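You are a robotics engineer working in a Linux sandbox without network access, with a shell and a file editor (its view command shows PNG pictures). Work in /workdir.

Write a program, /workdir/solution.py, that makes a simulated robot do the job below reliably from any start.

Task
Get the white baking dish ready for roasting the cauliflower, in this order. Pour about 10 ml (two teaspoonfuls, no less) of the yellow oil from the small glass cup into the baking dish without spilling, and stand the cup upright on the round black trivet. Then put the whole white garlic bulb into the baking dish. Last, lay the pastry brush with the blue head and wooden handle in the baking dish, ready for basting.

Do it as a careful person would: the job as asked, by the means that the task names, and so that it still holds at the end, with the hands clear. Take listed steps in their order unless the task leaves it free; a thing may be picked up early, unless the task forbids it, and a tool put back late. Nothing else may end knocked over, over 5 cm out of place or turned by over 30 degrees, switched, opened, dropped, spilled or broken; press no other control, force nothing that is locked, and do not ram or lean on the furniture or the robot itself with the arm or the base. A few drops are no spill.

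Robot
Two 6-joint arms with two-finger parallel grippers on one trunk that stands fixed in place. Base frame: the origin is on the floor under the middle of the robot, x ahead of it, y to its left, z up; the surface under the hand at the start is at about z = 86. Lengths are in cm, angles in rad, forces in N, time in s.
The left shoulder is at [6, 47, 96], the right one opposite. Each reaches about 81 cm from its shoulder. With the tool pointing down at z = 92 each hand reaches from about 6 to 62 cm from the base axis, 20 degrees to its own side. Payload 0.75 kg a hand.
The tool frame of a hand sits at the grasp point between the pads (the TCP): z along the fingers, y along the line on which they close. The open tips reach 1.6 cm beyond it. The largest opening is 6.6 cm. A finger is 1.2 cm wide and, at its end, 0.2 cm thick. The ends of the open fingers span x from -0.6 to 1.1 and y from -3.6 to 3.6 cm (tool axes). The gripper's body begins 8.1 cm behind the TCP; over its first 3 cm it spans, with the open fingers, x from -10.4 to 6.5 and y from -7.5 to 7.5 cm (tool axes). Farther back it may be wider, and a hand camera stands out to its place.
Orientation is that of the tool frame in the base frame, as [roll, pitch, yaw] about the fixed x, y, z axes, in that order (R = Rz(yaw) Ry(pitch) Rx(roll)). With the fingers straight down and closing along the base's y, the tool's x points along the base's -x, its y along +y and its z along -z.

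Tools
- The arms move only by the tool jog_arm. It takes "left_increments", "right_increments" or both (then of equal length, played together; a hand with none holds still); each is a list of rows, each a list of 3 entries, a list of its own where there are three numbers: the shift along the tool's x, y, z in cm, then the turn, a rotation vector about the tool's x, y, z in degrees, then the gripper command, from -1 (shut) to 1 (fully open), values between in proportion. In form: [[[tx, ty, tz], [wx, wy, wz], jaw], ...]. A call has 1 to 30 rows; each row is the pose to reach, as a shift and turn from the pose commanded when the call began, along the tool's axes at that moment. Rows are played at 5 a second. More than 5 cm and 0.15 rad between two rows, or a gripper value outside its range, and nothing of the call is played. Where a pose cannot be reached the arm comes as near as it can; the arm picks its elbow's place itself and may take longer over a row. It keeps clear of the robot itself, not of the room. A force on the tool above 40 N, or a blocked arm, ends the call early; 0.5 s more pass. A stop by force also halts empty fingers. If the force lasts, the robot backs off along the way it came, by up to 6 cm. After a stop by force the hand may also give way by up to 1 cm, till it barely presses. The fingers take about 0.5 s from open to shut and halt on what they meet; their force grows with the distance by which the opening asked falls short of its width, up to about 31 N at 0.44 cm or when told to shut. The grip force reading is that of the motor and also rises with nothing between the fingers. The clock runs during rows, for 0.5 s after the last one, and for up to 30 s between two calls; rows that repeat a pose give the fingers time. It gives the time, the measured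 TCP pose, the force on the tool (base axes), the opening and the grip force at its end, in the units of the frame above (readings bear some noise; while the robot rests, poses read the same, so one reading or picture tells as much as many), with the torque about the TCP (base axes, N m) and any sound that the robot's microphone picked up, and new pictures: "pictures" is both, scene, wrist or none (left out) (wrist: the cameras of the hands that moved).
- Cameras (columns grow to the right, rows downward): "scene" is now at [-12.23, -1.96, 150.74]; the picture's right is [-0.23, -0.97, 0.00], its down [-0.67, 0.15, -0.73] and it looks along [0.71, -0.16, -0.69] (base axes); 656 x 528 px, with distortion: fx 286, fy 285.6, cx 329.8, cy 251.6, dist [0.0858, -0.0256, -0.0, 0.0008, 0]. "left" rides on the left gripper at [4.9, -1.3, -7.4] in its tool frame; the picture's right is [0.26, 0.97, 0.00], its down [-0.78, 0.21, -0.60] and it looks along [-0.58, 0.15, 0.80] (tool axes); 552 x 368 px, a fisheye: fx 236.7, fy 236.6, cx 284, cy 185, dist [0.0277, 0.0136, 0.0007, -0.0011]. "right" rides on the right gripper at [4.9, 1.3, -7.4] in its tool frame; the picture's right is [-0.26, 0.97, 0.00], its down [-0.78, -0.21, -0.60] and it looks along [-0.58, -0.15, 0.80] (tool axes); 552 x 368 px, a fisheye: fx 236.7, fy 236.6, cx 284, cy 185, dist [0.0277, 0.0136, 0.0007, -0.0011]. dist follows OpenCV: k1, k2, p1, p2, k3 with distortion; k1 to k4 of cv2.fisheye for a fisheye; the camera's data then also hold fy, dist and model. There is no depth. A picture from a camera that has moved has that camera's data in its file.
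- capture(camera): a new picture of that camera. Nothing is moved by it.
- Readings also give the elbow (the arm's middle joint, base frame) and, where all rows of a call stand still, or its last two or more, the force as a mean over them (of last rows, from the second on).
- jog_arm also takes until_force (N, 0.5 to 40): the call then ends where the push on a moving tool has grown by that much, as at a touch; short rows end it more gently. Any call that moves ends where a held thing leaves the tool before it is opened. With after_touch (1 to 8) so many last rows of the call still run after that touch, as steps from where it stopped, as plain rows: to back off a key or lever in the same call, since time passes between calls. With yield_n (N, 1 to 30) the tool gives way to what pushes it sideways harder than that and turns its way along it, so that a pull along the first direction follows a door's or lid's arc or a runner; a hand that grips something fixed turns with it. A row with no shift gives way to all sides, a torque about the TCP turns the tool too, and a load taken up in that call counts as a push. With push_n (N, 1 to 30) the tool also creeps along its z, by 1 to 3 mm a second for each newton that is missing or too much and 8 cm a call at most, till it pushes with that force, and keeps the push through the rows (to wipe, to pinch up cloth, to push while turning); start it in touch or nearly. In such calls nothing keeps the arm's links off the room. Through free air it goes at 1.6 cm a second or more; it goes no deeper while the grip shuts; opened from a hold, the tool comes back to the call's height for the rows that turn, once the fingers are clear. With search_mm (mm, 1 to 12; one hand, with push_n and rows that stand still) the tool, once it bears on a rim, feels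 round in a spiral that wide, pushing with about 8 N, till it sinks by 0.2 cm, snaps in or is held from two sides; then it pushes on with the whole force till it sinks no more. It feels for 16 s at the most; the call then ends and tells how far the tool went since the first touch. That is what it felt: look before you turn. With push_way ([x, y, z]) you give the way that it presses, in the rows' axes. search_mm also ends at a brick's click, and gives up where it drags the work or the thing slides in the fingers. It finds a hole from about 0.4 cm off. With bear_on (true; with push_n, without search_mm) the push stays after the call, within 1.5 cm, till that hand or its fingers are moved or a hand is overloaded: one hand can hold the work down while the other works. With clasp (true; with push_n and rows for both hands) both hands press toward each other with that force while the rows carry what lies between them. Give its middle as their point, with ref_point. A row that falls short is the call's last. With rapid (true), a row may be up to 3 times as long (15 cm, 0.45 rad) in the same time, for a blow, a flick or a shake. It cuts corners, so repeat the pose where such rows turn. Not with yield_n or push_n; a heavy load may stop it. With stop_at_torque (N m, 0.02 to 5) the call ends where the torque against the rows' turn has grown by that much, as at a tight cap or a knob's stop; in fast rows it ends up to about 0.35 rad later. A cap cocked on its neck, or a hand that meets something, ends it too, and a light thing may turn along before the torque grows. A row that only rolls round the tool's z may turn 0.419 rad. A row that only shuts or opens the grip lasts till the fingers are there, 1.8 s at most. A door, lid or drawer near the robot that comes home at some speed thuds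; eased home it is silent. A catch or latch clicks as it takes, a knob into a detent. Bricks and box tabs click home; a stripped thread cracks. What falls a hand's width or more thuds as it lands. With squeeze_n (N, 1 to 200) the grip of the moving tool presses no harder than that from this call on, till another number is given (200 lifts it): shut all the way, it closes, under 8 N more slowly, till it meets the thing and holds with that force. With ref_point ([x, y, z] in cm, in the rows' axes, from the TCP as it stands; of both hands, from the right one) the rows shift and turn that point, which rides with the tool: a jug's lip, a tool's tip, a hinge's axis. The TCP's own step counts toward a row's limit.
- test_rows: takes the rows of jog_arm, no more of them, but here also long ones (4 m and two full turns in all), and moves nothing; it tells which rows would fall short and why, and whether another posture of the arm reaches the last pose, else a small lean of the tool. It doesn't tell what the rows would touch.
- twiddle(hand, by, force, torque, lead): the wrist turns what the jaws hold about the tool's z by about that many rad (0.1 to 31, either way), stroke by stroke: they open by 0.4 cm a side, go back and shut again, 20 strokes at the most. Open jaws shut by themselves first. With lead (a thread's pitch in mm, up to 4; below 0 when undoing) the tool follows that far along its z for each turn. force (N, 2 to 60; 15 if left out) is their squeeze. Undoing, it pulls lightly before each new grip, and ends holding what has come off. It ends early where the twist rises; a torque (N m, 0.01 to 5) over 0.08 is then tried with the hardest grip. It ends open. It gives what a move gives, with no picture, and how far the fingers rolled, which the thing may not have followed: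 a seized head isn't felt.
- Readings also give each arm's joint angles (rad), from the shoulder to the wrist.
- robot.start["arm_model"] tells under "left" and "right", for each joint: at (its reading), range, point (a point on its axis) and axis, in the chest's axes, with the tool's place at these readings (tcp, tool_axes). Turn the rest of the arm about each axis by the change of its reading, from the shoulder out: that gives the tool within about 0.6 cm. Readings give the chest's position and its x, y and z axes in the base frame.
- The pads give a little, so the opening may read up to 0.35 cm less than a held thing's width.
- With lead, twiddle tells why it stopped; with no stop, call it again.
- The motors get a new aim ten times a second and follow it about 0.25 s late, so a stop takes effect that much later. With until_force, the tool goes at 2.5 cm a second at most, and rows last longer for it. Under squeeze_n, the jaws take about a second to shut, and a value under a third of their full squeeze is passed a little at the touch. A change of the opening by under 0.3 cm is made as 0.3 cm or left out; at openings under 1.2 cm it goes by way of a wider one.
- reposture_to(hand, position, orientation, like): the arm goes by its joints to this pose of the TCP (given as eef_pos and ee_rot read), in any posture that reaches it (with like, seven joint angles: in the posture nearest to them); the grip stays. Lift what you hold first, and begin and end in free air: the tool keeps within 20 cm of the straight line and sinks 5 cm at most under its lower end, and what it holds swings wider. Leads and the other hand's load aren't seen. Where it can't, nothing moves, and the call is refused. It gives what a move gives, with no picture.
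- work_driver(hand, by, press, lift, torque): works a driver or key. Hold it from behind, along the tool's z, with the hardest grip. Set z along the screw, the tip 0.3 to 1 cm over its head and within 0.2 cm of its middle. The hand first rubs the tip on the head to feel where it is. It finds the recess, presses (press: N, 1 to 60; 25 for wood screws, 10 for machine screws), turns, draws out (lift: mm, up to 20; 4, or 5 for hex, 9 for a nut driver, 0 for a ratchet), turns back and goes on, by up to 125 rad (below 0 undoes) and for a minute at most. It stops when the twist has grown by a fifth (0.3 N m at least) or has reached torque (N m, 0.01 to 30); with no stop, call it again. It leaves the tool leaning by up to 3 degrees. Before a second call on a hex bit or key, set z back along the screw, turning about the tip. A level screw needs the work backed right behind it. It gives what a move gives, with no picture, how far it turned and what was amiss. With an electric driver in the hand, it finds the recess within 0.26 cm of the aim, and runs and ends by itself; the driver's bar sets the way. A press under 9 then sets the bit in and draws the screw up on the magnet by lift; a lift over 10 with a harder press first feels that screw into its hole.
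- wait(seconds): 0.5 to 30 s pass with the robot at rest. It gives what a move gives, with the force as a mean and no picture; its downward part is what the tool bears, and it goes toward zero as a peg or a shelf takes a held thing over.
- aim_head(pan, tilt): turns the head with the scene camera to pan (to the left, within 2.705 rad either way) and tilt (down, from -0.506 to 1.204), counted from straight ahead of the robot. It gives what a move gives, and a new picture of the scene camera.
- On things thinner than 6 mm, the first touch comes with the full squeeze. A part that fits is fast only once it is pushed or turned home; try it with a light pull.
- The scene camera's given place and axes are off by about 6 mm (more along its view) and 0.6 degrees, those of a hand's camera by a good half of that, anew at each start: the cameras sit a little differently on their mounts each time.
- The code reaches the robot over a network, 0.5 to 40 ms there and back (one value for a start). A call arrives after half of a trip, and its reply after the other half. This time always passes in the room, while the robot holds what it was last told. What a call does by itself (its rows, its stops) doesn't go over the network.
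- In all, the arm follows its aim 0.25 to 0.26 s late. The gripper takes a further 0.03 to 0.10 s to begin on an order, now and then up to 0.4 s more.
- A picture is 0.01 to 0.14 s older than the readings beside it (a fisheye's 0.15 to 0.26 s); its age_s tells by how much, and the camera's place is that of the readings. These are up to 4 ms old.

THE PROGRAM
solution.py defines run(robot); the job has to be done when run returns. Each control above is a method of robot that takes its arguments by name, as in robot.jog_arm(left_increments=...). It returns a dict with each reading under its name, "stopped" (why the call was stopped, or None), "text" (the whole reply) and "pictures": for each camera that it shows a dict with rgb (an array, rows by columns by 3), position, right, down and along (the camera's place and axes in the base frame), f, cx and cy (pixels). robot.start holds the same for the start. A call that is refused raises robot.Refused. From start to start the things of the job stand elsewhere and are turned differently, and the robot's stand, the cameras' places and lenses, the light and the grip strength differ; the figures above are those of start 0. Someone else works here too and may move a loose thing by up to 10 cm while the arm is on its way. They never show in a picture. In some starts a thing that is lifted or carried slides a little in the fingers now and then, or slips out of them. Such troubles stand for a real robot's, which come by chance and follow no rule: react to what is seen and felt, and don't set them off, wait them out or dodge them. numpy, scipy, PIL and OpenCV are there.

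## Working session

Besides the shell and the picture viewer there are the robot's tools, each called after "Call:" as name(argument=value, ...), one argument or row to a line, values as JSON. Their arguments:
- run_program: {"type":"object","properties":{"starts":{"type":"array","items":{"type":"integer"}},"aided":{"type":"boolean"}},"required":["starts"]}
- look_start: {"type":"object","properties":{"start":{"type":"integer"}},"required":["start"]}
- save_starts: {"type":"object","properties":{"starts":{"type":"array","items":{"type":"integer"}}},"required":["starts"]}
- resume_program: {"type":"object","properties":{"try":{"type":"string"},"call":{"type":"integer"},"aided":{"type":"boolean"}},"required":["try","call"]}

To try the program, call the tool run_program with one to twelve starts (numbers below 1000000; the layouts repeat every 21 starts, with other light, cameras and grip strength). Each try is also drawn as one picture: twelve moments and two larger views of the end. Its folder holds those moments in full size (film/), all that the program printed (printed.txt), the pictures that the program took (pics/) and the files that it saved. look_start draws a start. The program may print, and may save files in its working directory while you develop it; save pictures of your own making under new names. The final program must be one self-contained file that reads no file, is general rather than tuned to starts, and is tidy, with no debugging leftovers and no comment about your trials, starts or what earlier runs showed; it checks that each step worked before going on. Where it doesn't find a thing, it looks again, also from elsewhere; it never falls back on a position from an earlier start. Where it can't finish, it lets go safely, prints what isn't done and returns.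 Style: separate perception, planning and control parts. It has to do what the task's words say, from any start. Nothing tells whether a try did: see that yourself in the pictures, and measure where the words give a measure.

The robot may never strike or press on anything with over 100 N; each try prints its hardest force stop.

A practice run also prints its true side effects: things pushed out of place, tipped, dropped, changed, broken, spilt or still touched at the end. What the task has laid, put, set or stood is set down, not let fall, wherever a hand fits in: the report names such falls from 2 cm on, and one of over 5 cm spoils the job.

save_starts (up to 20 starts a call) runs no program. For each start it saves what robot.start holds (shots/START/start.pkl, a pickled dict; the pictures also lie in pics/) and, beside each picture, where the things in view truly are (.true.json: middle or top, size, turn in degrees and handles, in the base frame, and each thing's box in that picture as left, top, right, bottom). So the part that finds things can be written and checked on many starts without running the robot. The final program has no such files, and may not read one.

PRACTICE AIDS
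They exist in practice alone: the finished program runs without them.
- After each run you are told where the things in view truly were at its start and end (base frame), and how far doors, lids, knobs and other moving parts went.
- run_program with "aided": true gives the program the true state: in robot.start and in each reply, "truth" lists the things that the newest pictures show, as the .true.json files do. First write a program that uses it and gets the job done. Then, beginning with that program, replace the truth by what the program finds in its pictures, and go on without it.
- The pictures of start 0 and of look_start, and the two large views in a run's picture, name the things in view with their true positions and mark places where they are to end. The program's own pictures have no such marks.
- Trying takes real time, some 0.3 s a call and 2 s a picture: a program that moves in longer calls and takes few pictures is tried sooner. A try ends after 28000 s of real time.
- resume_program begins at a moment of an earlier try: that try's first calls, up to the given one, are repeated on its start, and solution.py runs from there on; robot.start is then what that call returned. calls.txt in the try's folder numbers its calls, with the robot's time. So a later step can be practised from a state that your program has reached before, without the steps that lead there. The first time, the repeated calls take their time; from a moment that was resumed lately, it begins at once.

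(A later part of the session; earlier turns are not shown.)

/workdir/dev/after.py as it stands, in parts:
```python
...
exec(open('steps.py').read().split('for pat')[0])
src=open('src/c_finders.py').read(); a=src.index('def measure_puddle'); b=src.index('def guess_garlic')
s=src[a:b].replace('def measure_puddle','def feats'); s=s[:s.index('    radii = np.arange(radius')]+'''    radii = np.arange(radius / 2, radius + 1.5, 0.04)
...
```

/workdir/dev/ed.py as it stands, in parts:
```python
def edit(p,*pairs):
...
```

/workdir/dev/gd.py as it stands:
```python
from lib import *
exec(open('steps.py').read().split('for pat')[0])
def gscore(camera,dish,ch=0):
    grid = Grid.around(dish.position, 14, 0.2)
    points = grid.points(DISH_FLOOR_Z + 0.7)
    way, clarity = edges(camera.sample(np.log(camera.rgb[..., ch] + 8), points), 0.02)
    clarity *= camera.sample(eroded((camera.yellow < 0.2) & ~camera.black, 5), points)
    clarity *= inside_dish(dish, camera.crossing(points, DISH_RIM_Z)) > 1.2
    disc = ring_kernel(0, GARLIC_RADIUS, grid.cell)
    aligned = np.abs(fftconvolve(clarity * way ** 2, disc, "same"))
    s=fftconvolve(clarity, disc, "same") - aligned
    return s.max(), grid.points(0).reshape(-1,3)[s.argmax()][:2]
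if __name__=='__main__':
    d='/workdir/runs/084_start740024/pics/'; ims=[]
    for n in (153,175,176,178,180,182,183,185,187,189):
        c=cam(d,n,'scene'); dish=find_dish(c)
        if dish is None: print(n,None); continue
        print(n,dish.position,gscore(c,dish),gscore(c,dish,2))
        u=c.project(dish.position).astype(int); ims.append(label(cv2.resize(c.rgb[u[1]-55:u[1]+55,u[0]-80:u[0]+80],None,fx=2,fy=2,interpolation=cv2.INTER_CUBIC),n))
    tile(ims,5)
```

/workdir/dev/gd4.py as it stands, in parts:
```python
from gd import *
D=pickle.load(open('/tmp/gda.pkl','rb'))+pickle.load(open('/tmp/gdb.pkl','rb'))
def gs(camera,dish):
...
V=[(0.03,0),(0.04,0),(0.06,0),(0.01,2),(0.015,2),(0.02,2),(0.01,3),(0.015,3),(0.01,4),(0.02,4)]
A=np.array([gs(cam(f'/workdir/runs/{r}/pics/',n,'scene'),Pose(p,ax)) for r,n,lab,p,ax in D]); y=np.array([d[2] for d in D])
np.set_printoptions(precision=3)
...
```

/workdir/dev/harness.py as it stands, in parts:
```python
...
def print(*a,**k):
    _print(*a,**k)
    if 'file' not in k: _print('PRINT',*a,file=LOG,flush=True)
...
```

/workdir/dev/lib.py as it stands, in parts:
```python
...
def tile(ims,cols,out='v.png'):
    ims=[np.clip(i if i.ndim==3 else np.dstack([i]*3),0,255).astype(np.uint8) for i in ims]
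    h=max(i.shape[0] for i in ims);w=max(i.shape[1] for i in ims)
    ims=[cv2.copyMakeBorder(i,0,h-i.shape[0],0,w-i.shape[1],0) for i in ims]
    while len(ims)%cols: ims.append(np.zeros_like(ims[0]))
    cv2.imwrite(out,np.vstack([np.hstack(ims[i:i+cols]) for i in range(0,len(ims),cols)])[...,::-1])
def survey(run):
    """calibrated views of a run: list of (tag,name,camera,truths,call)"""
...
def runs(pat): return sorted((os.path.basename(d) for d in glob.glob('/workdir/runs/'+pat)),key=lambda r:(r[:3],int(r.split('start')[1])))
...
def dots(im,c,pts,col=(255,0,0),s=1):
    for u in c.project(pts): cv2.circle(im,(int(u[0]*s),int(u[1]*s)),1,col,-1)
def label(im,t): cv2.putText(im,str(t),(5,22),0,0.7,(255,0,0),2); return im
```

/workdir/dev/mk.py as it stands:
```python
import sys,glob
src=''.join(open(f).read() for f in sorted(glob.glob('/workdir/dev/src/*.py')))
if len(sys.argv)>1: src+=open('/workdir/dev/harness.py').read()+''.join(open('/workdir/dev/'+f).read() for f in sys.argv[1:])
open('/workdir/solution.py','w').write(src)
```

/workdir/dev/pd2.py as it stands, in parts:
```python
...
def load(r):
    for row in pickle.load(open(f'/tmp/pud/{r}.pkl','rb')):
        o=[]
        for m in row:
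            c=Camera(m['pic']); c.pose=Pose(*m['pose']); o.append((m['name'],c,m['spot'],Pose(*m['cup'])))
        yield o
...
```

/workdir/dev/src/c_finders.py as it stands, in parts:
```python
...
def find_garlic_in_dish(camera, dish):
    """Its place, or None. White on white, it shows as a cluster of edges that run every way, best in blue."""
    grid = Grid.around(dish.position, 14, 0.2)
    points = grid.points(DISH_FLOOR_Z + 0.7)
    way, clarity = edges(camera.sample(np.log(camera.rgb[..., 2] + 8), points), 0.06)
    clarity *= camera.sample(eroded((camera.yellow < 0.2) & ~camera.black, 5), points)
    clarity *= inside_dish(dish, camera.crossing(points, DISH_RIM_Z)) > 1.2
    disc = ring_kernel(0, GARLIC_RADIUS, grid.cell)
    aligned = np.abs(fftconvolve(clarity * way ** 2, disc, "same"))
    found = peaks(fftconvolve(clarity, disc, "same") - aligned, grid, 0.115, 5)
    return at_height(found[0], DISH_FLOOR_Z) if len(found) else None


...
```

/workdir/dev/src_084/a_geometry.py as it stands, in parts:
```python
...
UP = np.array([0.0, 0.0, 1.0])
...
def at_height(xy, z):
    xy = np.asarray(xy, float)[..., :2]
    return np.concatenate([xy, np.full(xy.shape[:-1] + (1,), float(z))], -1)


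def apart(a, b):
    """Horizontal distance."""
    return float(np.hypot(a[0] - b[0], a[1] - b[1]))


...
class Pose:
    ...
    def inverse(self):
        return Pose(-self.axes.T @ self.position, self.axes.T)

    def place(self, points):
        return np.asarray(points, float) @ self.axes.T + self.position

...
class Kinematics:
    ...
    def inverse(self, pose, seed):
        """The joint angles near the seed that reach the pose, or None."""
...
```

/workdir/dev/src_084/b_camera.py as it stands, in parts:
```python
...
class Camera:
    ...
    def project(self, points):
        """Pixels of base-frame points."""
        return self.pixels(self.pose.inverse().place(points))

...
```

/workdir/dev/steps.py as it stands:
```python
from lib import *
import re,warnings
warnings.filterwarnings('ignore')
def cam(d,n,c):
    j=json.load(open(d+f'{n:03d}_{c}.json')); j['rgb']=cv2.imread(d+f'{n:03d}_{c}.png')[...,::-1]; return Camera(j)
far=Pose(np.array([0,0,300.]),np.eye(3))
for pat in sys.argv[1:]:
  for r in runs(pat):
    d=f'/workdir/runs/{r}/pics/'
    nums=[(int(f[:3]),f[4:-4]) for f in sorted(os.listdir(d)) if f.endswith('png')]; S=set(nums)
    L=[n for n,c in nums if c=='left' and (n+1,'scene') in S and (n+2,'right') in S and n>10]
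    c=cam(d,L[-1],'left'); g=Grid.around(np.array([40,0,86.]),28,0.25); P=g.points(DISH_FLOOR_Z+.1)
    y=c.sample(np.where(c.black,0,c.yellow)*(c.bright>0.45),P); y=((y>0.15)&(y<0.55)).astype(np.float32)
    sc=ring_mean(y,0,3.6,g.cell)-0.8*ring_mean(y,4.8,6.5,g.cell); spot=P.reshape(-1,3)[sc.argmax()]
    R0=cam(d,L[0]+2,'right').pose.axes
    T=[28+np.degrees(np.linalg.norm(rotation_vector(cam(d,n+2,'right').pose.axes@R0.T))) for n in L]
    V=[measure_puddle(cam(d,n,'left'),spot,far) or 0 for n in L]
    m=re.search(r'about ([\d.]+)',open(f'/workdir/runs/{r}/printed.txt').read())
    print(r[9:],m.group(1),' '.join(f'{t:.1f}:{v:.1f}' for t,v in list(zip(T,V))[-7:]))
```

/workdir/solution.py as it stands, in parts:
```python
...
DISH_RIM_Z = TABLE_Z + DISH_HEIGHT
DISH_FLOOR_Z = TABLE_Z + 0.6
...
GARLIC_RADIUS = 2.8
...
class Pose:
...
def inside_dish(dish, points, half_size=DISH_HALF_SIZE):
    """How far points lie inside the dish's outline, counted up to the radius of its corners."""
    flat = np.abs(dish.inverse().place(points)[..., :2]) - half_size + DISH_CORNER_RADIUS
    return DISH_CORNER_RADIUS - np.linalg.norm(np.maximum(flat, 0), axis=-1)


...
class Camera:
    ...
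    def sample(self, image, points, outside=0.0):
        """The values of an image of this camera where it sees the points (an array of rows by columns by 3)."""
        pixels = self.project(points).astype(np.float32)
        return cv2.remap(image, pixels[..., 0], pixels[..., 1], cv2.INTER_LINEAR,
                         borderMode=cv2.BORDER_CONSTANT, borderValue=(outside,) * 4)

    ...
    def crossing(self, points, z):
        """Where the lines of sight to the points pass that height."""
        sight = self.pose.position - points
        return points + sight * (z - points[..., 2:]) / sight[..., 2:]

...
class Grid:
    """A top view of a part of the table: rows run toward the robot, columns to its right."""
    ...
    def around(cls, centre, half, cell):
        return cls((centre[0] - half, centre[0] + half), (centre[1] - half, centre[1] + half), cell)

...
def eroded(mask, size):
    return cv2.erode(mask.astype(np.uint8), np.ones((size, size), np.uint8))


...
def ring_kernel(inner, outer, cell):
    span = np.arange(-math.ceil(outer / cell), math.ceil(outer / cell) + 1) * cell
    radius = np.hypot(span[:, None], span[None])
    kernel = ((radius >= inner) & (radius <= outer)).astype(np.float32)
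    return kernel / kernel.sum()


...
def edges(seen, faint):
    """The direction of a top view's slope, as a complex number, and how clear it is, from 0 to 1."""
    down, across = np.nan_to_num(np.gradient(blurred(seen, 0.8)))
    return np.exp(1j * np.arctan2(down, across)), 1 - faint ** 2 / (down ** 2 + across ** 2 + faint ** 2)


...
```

Call:
run_program(
  starts=[740024,310019,630018,630005,630023,740015,520019,740007],
  aided=true,
)

```text
start 740024: the program ran to its end; ended at 259 s after 172 calls; force stops 0; side effects: none; picture: runs/085_start740024/film.png
truly, at the start (base frame, cm): glass oil cup middle [74.3, -26.7, 88.2], turned -59.0 degrees; baking dish middle [37.1, -2.6, 88.7], turned 113.0 degrees; trivet middle [52.2, -40.7, 86.9], turned 179.0 degrees; garlic bulb middle [38.7, -27.6, 88.6], turned 3.0 degrees; pastry brush middle [43.2, 28.6, 86.6], turned 128.0 degrees; hot plate dial middle [59.4, 50.5, 89.2], turned to -0.0 degrees (shut 0.0, open -240.0); steel pot middle [73.5, 53.5, 99.9], turned -90.0 degrees; hot plate middle [73.4, 53.5, 89.7], turned -90.0 degrees; teaspoon middle [57.5, -63.0, 86.7], turned -86.0 degrees
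truly, at the end (base frame, cm): glass oil cup middle [52.7, -41.2, 90.0], turned -49.0 degrees; baking dish middle [37.1, -2.6, 88.7], turned 113.0 degrees; trivet middle [52.2, -40.7, 86.9], turned 179.0 degrees; garlic bulb middle [38.2, 4.3, 89.2], turned 29.0 degrees; pastry brush middle [43.2, 28.6, 86.6], turned 128.0 degrees; hot plate dial middle [59.4, 50.5, 89.2], turned to -0.0 degrees (shut 0.0, open -240.0); teaspoon middle [57.5, -63.0, 86.7], turned -86.0 degrees; steel pot middle [73.5, 53.5, 99.9], turned -90.0 degrees
truly, parts that move: hot plate dial turns from 0 (shut) to -240 (open) degrees: -0 at the start, -0 to -0 on the way, -0 at the end
Poured about 11.3 ml.

start 310019: the program ran to its end; ended at 259 s after 176 calls; force stops 0; side effects: none; picture: runs/085_start310019/film.png
truly, at the start (base frame, cm): glass oil cup middle [69.6, -21.9, 88.2], turned 53.0 degrees; baking dish middle [36.2, 0.2, 88.7], turned -106.0 degrees; trivet middle [32.3, -42.0, 86.9], turned -128.0 degrees; garlic bulb middle [42.5, -23.4, 88.6], turned -31.0 degrees; pastry brush middle [37.6, 25.2, 86.6], turned -176.0 degrees; hot plate dial middle [59.4, 55.5, 89.2], turned to -0.0 degrees (shut 0.0, open -240.0); seasoning dish middle [58.2, -21.8, 87.2], turned -91.0 degrees; steel pot middle [73.5, 58.5, 99.9], turned -90.0 degrees; pepper dish middle [58.8, -9.8, 87.2], turned -90.0 degrees; hot plate middle [73.4, 58.5, 89.7], turned -90.0 degrees
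truly, at the end (base frame, cm): glass oil cup middle [32.4, -42.3, 90.0], turned -16.0 degrees; baking dish middle [36.2, 0.2, 88.7], turned -107.0 degrees; trivet middle [32.3, -42.0, 86.9], turned -128.0 degrees; garlic bulb middle [37.9, -6.6, 89.2], turned -13.0 degrees; pastry brush middle [37.6, 25.2, 86.6], turned -176.0 degrees; hot plate dial middle [59.4, 55.5, 89.2], turned to -0.0 degrees (shut 0.0, open -240.0); teaspoon middle [57.5, -58.0, 86.7], turned -86.0 degrees; steel pot middle [73.5, 58.5, 99.9], turned -90.0 degrees; whisk middle [68.0, -71.5, 88.3], turned 2.0 degrees
truly, parts that move: hot plate dial turns from 0 (shut) to -240 (open) degrees: -0 at the start, -0 to -0 on the way, -0 at the end
Poured about 11.2 ml.

start 630018: the program ran to its end; ended at 263 s after 171 calls; force stops 0; side effects: none; picture: runs/085_start630018/film.png
truly, at the start (base frame, cm): glass oil cup middle [79.2, -24.2, 88.2], turned -17.0 degrees; baking dish middle [39.2, -10.1, 88.7], turned 99.0 degrees; trivet middle [59.8, -42.4, 86.9], turned -84.0 degrees; garlic bulb middle [42.3, -36.9, 88.6], turned 171.0 degrees; pastry brush middle [50.9, 26.5, 86.6], turned 103.0 degrees; hot plate dial middle [64.4, 50.5, 89.2], turned to -0.0 degrees (shut 0.0, open -240.0)
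truly, at the end (base frame, cm): glass oil cup middle [60.3, -42.4, 90.0], turned -40.0 degrees; baking dish middle [39.2, -10.1, 88.7], turned 99.0 degrees; trivet middle [59.8, -42.4, 86.9], turned -84.0 degrees; garlic bulb middle [41.9, -3.2, 89.2], turned -161.0 degrees; pastry brush middle [50.9, 26.5, 86.6], turned 103.0 degrees; hot plate dial middle [64.4, 50.5, 89.2], turned to -0.0 degrees (shut 0.0, open -240.0); teaspoon middle [62.5, -63.0, 86.7], turned -86.0 degrees
truly, parts that move: hot plate dial turns from 0 (shut) to -240 (open) degrees: -0 at the start, -0 to -0 on the way, -0 at the end
Poured about 11.2 ml.

start 630005: the program ran to its end; ended at 267 s after 178 calls; force stops 0; side effects: none; picture: runs/085_start630005/film.png
truly, at the start (base frame, cm): glass oil cup middle [74.3, -26.7, 88.2], turned -59.0 degrees; baking dish middle [37.1, -2.6, 88.7], turned 113.0 degrees; trivet middle [52.2, -40.7, 86.9], turned 179.0 degrees; garlic bulb middle [38.7, -27.6, 88.6], turned 3.0 degrees; pastry brush middle [43.2, 28.6, 86.6], turned 128.0 degrees; salt dish middle [59.0, -4.0, 87.2], turned -91.0 degrees; seasoning dish middle [58.2, -26.8, 87.2], turned -91.0 degrees; pepper dish middle [58.8, -14.8, 87.2], turned -90.0 degrees
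truly, at the end (base frame, cm): glass oil cup middle [52.9, -40.3, 90.0], turned -62.0 degrees; baking dish middle [37.1, -2.6, 88.7], turned 113.0 degrees; trivet middle [52.2, -40.7, 86.9], turned 179.0 degrees; garlic bulb middle [38.2, 4.5, 89.2], turned 30.0 degrees; pastry brush middle [43.2, 28.6, 86.6], turned 128.0 degrees; hot plate dial middle [59.4, 50.5, 89.2], turned to -0.0 degrees (shut 0.0, open -240.0); teaspoon middle [57.5, -63.0, 86.7], turned -86.0 degrees; steel pot middle [73.5, 53.5, 99.9], turned -90.0 degrees
truly, parts that move: hot plate dial turns from 0 (shut) to -240 (open) degrees: -0 at the start, -0 to -0 on the way, -0 at the end
Poured about 11.4 ml.

start 630023: the program ran to its end; ended at 243 s after 155 calls; force stops 0; side effects: none; picture: runs/085_start630023/film.png
truly, at the start (base frame, cm): glass oil cup middle [73.3, -22.0, 88.2], turned -168.0 degrees; baking dish middle [33.3, -1.5, 88.7], turned -101.0 degrees; trivet middle [39.5, -45.3, 86.9], turned -45.0 degrees; garlic bulb middle [37.6, -23.1, 88.6], turned -83.0 degrees; pastry brush middle [39.5, 22.9, 86.6], turned -163.0 degrees; hot plate dial middle [59.4, 55.5, 89.2], turned to -0.0 degrees (shut 0.0, open -240.0); steel pot middle [73.5, 58.5, 99.9], turned -90.0 degrees; seasoning dish middle [58.2, -21.8, 87.2], turned -91.0 degrees; pepper dish middle [58.8, -9.8, 87.2], turned -90.0 degrees; hot plate middle [73.4, 58.5, 89.7], turned -90.0 degrees; salt dish middle [59.0, 1.0, 87.2], turned -91.0 degrees
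truly, at the end (base frame, cm): glass oil cup middle [40.1, -45.3, 90.0], turned -139.0 degrees; baking dish middle [33.3, -1.5, 88.7], turned -101.0 degrees; trivet middle [39.5, -45.3, 86.9], turned -45.0 degrees; garlic bulb middle [35.1, -8.5, 89.2], turned -82.0 degrees; pastry brush middle [39.5, 22.9, 86.6], turned -163.0 degrees; hot plate dial middle [59.4, 55.5, 89.2], turned to -0.0 degrees (shut 0.0, open -240.0); teaspoon middle [57.5, -58.0, 86.7], turned -86.0 degrees; steel pot middle [73.5, 58.5, 99.9], turned -90.0 degrees; whisk middle [68.0, -71.5, 88.3], turned 2.0 degrees
truly, parts that move: hot plate dial turns from 0 (shut) to -240 (open) degrees: -0 at the start, -0 to -0 on the way, -0 at the end
Poured about 12.7 ml.

start 740015: the program ran to its end; ended at 260 s after 171 calls; force stops 0; side effects: none; picture: runs/085_start740015/film.png
truly, at the start (base frame, cm): glass oil cup middle [69.6, -21.9, 88.2], turned 53.0 degrees; baking dish middle [36.2, 0.2, 88.7], turned -107.0 degrees; trivet middle [32.3, -42.0, 86.9], turned -129.0 degrees; garlic bulb middle [42.5, -23.4, 88.6], turned -31.0 degrees; pastry brush middle [37.6, 25.2, 86.6], turned -176.0 degrees; salt dish middle [59.0, 1.0, 87.2], turned -91.0 degrees; pepper dish middle [58.8, -9.8, 87.2], turned -90.0 degrees; seasoning dish middle [58.2, -21.9, 87.2], turned -91.0 degrees
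truly, at the end (base frame, cm): glass oil cup middle [32.7, -42.3, 90.0], turned 1.0 degrees; baking dish middle [36.2, 0.2, 88.7], turned -107.0 degrees; trivet middle [32.3, -42.0, 86.9], turned -129.0 degrees; garlic bulb middle [37.6, -6.4, 89.2], turned -16.0 degrees; pastry brush middle [37.6, 25.2, 86.6], turned -176.0 degrees; hot plate dial middle [59.4, 55.5, 89.2], turned to -0.0 degrees (shut 0.0, open -240.0); teaspoon middle [57.5, -58.0, 86.7], turned -86.0 degrees; steel pot middle [73.5, 58.5, 99.9], turned -90.0 degrees; whisk middle [68.0, -71.5, 88.3], turned 2.0 degrees
truly, parts that move: hot plate dial turns from 0 (shut) to -240 (open) degrees: -0 at the start, -0 to -0 on the way, -0 at the end
Poured about 11.8 ml.

start 520019: the program ran to its end; ended at 256 s after 171 calls; force stops 0; side effects: none; picture: runs/085_start520019/film.png
truly, at the start (base frame, cm): glass oil cup middle [69.6, -21.9, 88.2], turned 53.0 degrees; baking dish middle [36.2, 0.2, 88.7], turned -106.0 degrees; trivet middle [32.3, -42.0, 86.9], turned -128.0 degrees; garlic bulb middle [42.5, -23.4, 88.6], turned -31.0 degrees; pastry brush middle [37.6, 25.2, 86.6], turned -176.0 degrees; seasoning dish middle [58.2, -21.8, 87.2], turned -91.0 degrees; pepper dish middle [58.8, -9.8, 87.2], turned -90.0 degrees; salt dish middle [59.0, 1.0, 87.2], turned -91.0 degrees
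truly, at the end (base frame, cm): glass oil cup middle [32.5, -42.1, 90.0], turned 2.0 degrees; baking dish middle [36.2, 0.2, 88.7], turned -106.0 degrees; trivet middle [32.3, -42.0, 86.9], turned -128.0 degrees; garlic bulb middle [37.3, -6.5, 89.2], turned -13.0 degrees; pastry brush middle [37.6, 25.2, 86.6], turned -176.0 degrees; hot plate dial middle [59.4, 55.5, 89.2], turned to -0.0 degrees (shut 0.0, open -240.0); teaspoon middle [57.5, -58.0, 86.7], turned -86.0 degrees; steel pot middle [73.5, 58.5, 99.9], turned -90.0 degrees; whisk middle [68.0, -71.5, 88.3], turned 2.0 degrees
truly, parts that move: hot plate dial turns from 0 (shut) to -240 (open) degrees: -0 at the start, -0 to -0 on the way, -0 at the end
Poured about 11.6 ml.

start 740007: the program ran to its end; ended at 246 s after 170 calls; force stops 0; side effects: none; picture: runs/085_start740007/film.png
truly, at the start (base frame, cm): glass oil cup middle [78.8, -28.2, 88.2], turned 127.0 degrees; baking dish middle [36.2, -12.8, 88.7], turned 174.0 degrees; trivet middle [41.0, -50.5, 86.9], turned -9.0 degrees; garlic bulb middle [34.5, -30.3, 88.6], turned -168.0 degrees; pastry brush middle [34.5, 28.2, 86.6], turned -82.0 degrees; hot plate dial middle [59.4, 50.5, 89.2], turned to -0.0 degrees (shut 0.0, open -240.0); seasoning dish middle [58.2, -26.8, 87.2], turned -91.0 degrees
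truly, at the end (base frame, cm): glass oil cup middle [41.1, -50.5, 90.0], turned 153.0 degrees; baking dish middle [36.2, -12.8, 88.7], turned 173.0 degrees; trivet middle [41.0, -50.5, 86.9], turned -9.0 degrees; garlic bulb middle [29.8, -15.4, 89.2], turned -145.0 degrees; pastry brush middle [34.5, 28.2, 86.6], turned -82.0 degrees; hot plate dial middle [59.4, 50.5, 89.2], turned to -0.0 degrees (shut 0.0, open -240.0); teaspoon middle [57.5, -63.0, 86.7], turned -86.0 degrees; steel pot middle [73.5, 53.5, 99.9], turned -90.0 degrees
truly, parts that move: hot plate dial turns from 0 (shut) to -240 (open) degrees: -0 at the start, -0 to -0 on the way, -0 at the end
Poured about 11.6 ml.
```

```bash
cd /workdir/dev; cp final_084.py ../solution.py; cat > gd5.py <<'E'
from gd import *
def gs(camera,dish,faint=0.06,bl=0):
    grid = Grid.around(dish.position, 14, 0.2)
    points = grid.points(DISH_FLOOR_Z + 0.7)
    mask=camera.sample(eroded((camera.yellow < 0.2) & ~camera.black, 5), points)*(inside_dish(dish, camera.crossing(points, DISH_RIM_Z)) > 1.2)
    disc = ring_kernel(0, GARLIC_RADIUS, grid.cell)
    way, clarity = edges(camera.sample(np.log(camera.rgb[...,2]+8), points), faint); clarity*=mask
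    s=fftconvolve(clarity, disc, "same") - np.abs(fftconvolve(clarity * way ** 2, disc, "same"))
    return round(float(s.max()),3), grid.points(0).reshape(-1,3)[s.argmax()]
ims=[]
for r in runs('085_*'):
    row=[]
    for tag,c,camera,T,n in survey(r):
        if tag in ('neg','pos'):
            dish=Pose(*pickle.load(open(f'/workdir/runs/{r}/{tag}.pkl','rb'))); q,p=gs(camera,dish)
            row.append(f"{tag}{c[0]} {q}"+(f" ({np.linalg.norm(p[:2]-T['garlic bulb']['centre'][:2]):.1f})" if tag=='pos' else ''))
            if c=='right' and tag=='pos': ims.append(label(cv2.resize(camera.rgb,None,fx=.55,fy=.55,interpolation=cv2.INTER_AREA),r[9:]))
    print(r[9:],*row,sep=' | ')
tile(ims[:10],5)
E
python gd5.py
```

```text
310019 | negs 0.055 | negr 0.108 | negr 0.099 | poss 0.197 (0.9) | posr 0.249 (0.9) | posr 0.239 (1.1)
520019 | negs 0.079 | negr 0.109 | negr 0.109 | poss 0.337 (0.9) | posr 0.261 (1.0) | posr 0.246 (1.1)
630005 | negs 0.03 | negr 0.181 | negr 0.191 | poss 0.212 (2.9) | posr 0.171 (18.2) | posr 0.196 (17.8)
630018 | negs 0.042 | negr 0.222 | negr 0.161 | poss 0.193 (1.0) | posr 0.25 (4.7) | posr 0.198 (2.9)
630023 | negs 0.087 | negr 0.172 | negr 0.098 | poss 0.34 (0.8) | posr 0.255 (0.7) | posr 0.255 (1.0)
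740007 | negs 0.057 | negr 0.213 | negr 0.152 | poss 0.322 (0.8) | posr 0.305 (1.7) | posr 0.31 (1.8)
740015 | negs 0.087 | negr 0.118 | negr 0.107 | poss 0.353 (1.0) | posr 0.24 (1.2) | posr 0.227 (1.3)
740024 | negs 0.03 | negr 0.145 | negr 0.163 | poss 0.134 (2.5) | posr 0.157 (18.7) | posr 0.165 (17.9)
```

```bash
cd /workdir/dev; cat > gd6.py <<'E'
from gd import *
D=pickle.load(open('/tmp/gda.pkl','rb'))+pickle.load(open('/tmp/gdb.pkl','rb'))
def gs(camera,dish):
    grid = Grid.around(dish.position, 14, 0.2)
    points = grid.points(DISH_FLOOR_Z + 0.7)
    inside=inside_dish(dish, camera.crossing(points, DISH_RIM_Z)) > 1.2
    mask=camera.sample(eroded((camera.yellow < 0.2) & ~camera.black, 5), points)*inside
    disc = ring_kernel(0, GARLIC_RADIUS, grid.cell)
    blue=camera.sample(camera.rgb[...,2],points)
    way, clarity = edges(np.log(blue+8), 0.06); clarity*=mask
    return (fftconvolve(clarity, disc, "same") - np.abs(fftconvolve(clarity * way ** 2, disc, "same"))).max(), np.median(blue[inside])
A=np.array([gs(cam(f'/workdir/runs/{r}/pics/',n,'scene'),Pose(p,ax)) for r,n,lab,p,ax in D]); y=np.array([d[2] for d in D])
np.set_printoptions(precision=3)
for lo,hi in ((0,190),(190,205),(205,220),(220,230),(230,240),(240,248),(248,256)):
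    m=(A[:,1]>=lo)&(A[:,1]<hi); print(lo,hi,m.sum(),'neg',np.sort(A[m&(y==0),0])[-3:],'pos',np.sort(A[m&(y==1),0])[:3])
E
python gd6.py
```

```text
0 190 3 neg [0.042] pos [0.275 0.374]
190 205 19 neg [0.054 0.055 0.074] pos [0.274 0.277 0.277]
205 220 53 neg [0.058 0.059 0.059] pos [0.226 0.231 0.232]
220 230 49 neg [0.079 0.088 0.091] pos [0.189 0.221 0.222]
230 240 42 neg [0.066 0.075 0.087] pos [0.17  0.196 0.204]
240 248 37 neg [0.057 0.058 0.079] pos [0.183 0.19  0.198]
248 256 61 neg [0.063 0.066 0.07 ] pos [0.141 0.191 0.191]
```

```bash
cd /workdir/dev; grep -n "_SPOT" src/*.py | cut -c1-170; grep -n "def garlic_goals" -A8 src/d_planning.py; grep -n "def brush_goals" -A8 src/d_planning.py
```

```text
src/d_planning.py:14:PUDDLE_SPOT, GARLIC_SPOT, BRUSH_SPOT = (-4.4, 2.8), (5.8, 3.4), (0.0, -4.4)  # in the dish's frame, or mirrored
src/d_planning.py:188:        return spot_in(self.dish, self.corner, PUDDLE_SPOT)
src/d_planning.py:231:                      for spot, arm in ((BRUSH_SPOT, left), (GARLIC_SPOT, right)))
src/d_planning.py:277:            for fixed, goal in any_heading(kinematics, held, spot_in(dish, np.multiply(corner, quarter), GARLIC_SPOT))]
src/d_planning.py:282:    place = spot_in(dish, (1, side), BRUSH_SPOT)
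273:def garlic_goals(kinematics, held, dish, corner):
274-    """Poses in the dish's four quarters; the one beside the oil leaves a dry lane for the brush."""
275-    quarters = {(1, 1): 0.0, (1, -1): 1.0, (-1, 1): 1.5, (-1, -1): 2.0}
276-    return [(fixed + extra, goal) for quarter, extra in quarters.items()
277-            for fixed, goal in any_heading(kinematics, held, spot_in(dish, np.multiply(corner, quarter), GARLIC_SPOT))]
278-
279-
280-def brush_goals(dish, side):
281-    """Poses along the dish, away from the garlic's side; rolling the brush a little lets the arm reach farther."""
280:def brush_goals(dish, side):
281-    """Poses along the dish, away from the garlic's side; rolling the brush a little lets the arm reach farther."""
282-    place = spot_in(dish, (1, side), BRUSH_SPOT)
283-    return [(abs(roll) / 24, Pose(place, dish.axes @ turn("z", flip) @ turn("x", roll)))
284-            for flip in (0, 180) for roll in (0, 8, -8, 16, -16, 24, -24)]
285-
286-
287-def garlic_grips(kinematics, garlic):
288-    facing = bearing(garlic.position - kinematics.shoulder)
```

```bash
cd /workdir/dev; python - <<'E'
from ed import edit
edit('c_finders.py',('- aligned, grid, 0.115, 5)','- aligned, grid, 0.1, 5)'))
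E
cat > gd7.py <<'E'
from gd import *
D=pickle.load(open('/tmp/gda.pkl','rb'))+pickle.load(open('/tmp/gdb.pkl','rb'))
Y=[];fp=0;miss=0
for r,n,lab,p,ax in D:
    dish=Pose(p,ax); g=find_garlic_in_dish(cam(f'/workdir/runs/{r}/pics/',n,'scene'),dish)
    if not lab: fp+=g is not None
    elif g is None: miss+=1
    else: Y.append(np.abs(dish.inverse().place(g)[:2]))
Y=np.array(Y); print(fp,miss,np.sort(Y[:,1])[:8],np.sort(Y[:,1])[-4:],np.percentile(Y[:,0],[0,50,100]))
E
python gd7.py
```

```text
0 0 [1.25 1.27 1.28 1.31 1.32 1.35 1.47 1.52] [ 6.43  6.45  6.92 11.2 ] [4.36 5.81 8.45]
```

```bash
cd /workdir/dev; cat > gd8.py <<'E'
from gd import *
D=pickle.load(open('/tmp/gda.pkl','rb'))+pickle.load(open('/tmp/gdb.pkl','rb'))
R=[]
for r,n,lab,p,ax in D:
    if not lab: continue
    dish=Pose(p,ax); c=cam(f'/workdir/runs/{r}/pics/',n,'scene'); g=find_garlic_in_dish(c,dish); o=gscore(c,dish)[1]
    R.append((apart(g,at_height(o,0)),r,n,g,o,dish,c))
R.sort(key=lambda x:-x[0]); ims=[]
print('old |y|',np.sort([abs(x[5].inverse().place(at_height(x[4],86))[1]) for x in R])[:6])
for a,r,n,g,o,dish,c in R[:5]:
    print(round(a,1),r,n,dish.inverse().place(g),dish.inverse().place(at_height(o,86)))
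    im=c.rgb.astype(np.uint8).copy(); dots(im,c,[g+0.7*UP]); dots(im,c,[at_height(o,DISH_FLOOR_Z+.7)],(0,0,255))
    u=c.project(dish.position).astype(int); ims.append(cv2.resize(im[u[1]-65:u[1]+55,u[0]-80:u[0]+80],None,fx=2,fy=2,interpolation=cv2.INTER_CUBIC))
tile(ims,5)
E
python gd8.py
```

```text
old |y| [0.69 0.82 0.84 1.39 1.48 1.5 ]
4.0 053_start520007 164 [ 6.79 -6.92  0.6 ] [ 6.14 -2.92  0.  ]
2.6 066_start630022 180 [-5.93 -2.38  0.6 ] [-7.98 -0.84  0.  ]
2.5 084_start740022 162 [-5.68 -1.98  0.6 ] [-7.83 -0.69  0.  ]
2.2 070_start740011 166 [-5.56 -2.3   0.6 ] [-7.57 -1.53  0.  ]
2.0 045_start777016 160 [-4.39 -3.34  0.6 ] [-5.85 -1.97  0.  ]
```

View /workdir/dev/v.png

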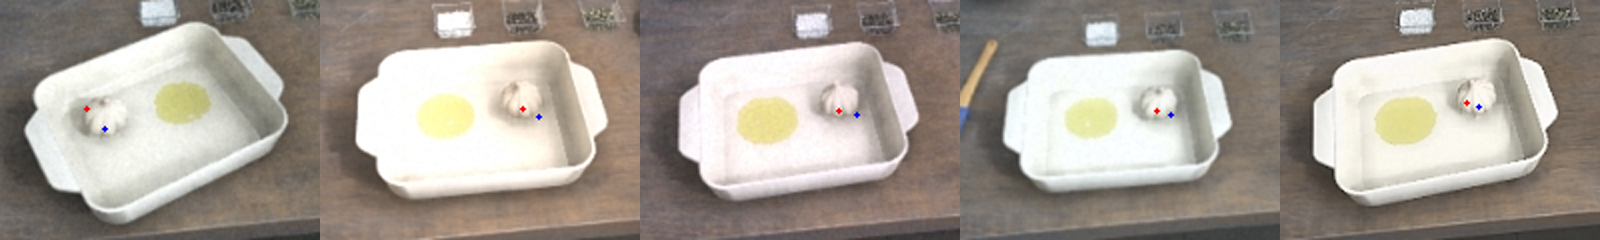

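```bash
cd /workdir/dev; cat > gd9.py <<'E'
from gd import *
D=pickle.load(open('/tmp/gda.pkl','rb'))+pickle.load(open('/tmp/gdb.pkl','rb'))
ims=[]
for r,n,lab,p,ax in D:
    if not lab: continue
    dish=Pose(p,ax); c=cam(f'/workdir/runs/{r}/pics/',n,'scene'); g=find_garlic_in_dish(c,dish)
    if abs(dish.inverse().place(g)[1])>6.44:
        print(r,n,dish.inverse().place(g)); im=c.rgb.astype(np.uint8).copy(); dots(im,c,[g+0.7*UP])
        u=c.project(dish.position).astype(int); ims.append(cv2.resize(im[u[1]-65:u[1]+55,u[0]-80:u[0]+80],None,fx=2,fy=2,interpolation=cv2.INTER_CUBIC))
tile(ims,3)
E
python gd9.py; python mk.py; cp ../solution.py final_086.py; rm -rf src_086; cp -r src src_086; diff final_084.py final_086.py; awk 'length>120' ../solution.py | wc -l
```

```text
043_start2021 160 [ 7.3  -6.45  0.6 ]
052_start4214 165 [ -6.75 -11.2    0.6 ]
053_start520007 164 [ 6.79 -6.92  0.6 ]
720c720
<     """Its place, or None. White on white, it shows as a cluster of edges that run every way."""
---
>     """Its place, or None. White on white, it shows as a cluster of edges that run every way, best in blue."""
723c723
<     way, clarity = edges(camera.sample(np.log(camera.rgb[..., 0] + 8), points), 0.02)
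---
>     way, clarity = edges(camera.sample(np.log(camera.rgb[..., 2] + 8), points), 0.06)
728c728
<     found = peaks(fftconvolve(clarity, disc, "same") - aligned, grid, 0.37, 5)
---
>     found = peaks(fftconvolve(clarity, disc, "same") - aligned, grid, 0.1, 5)
0
```

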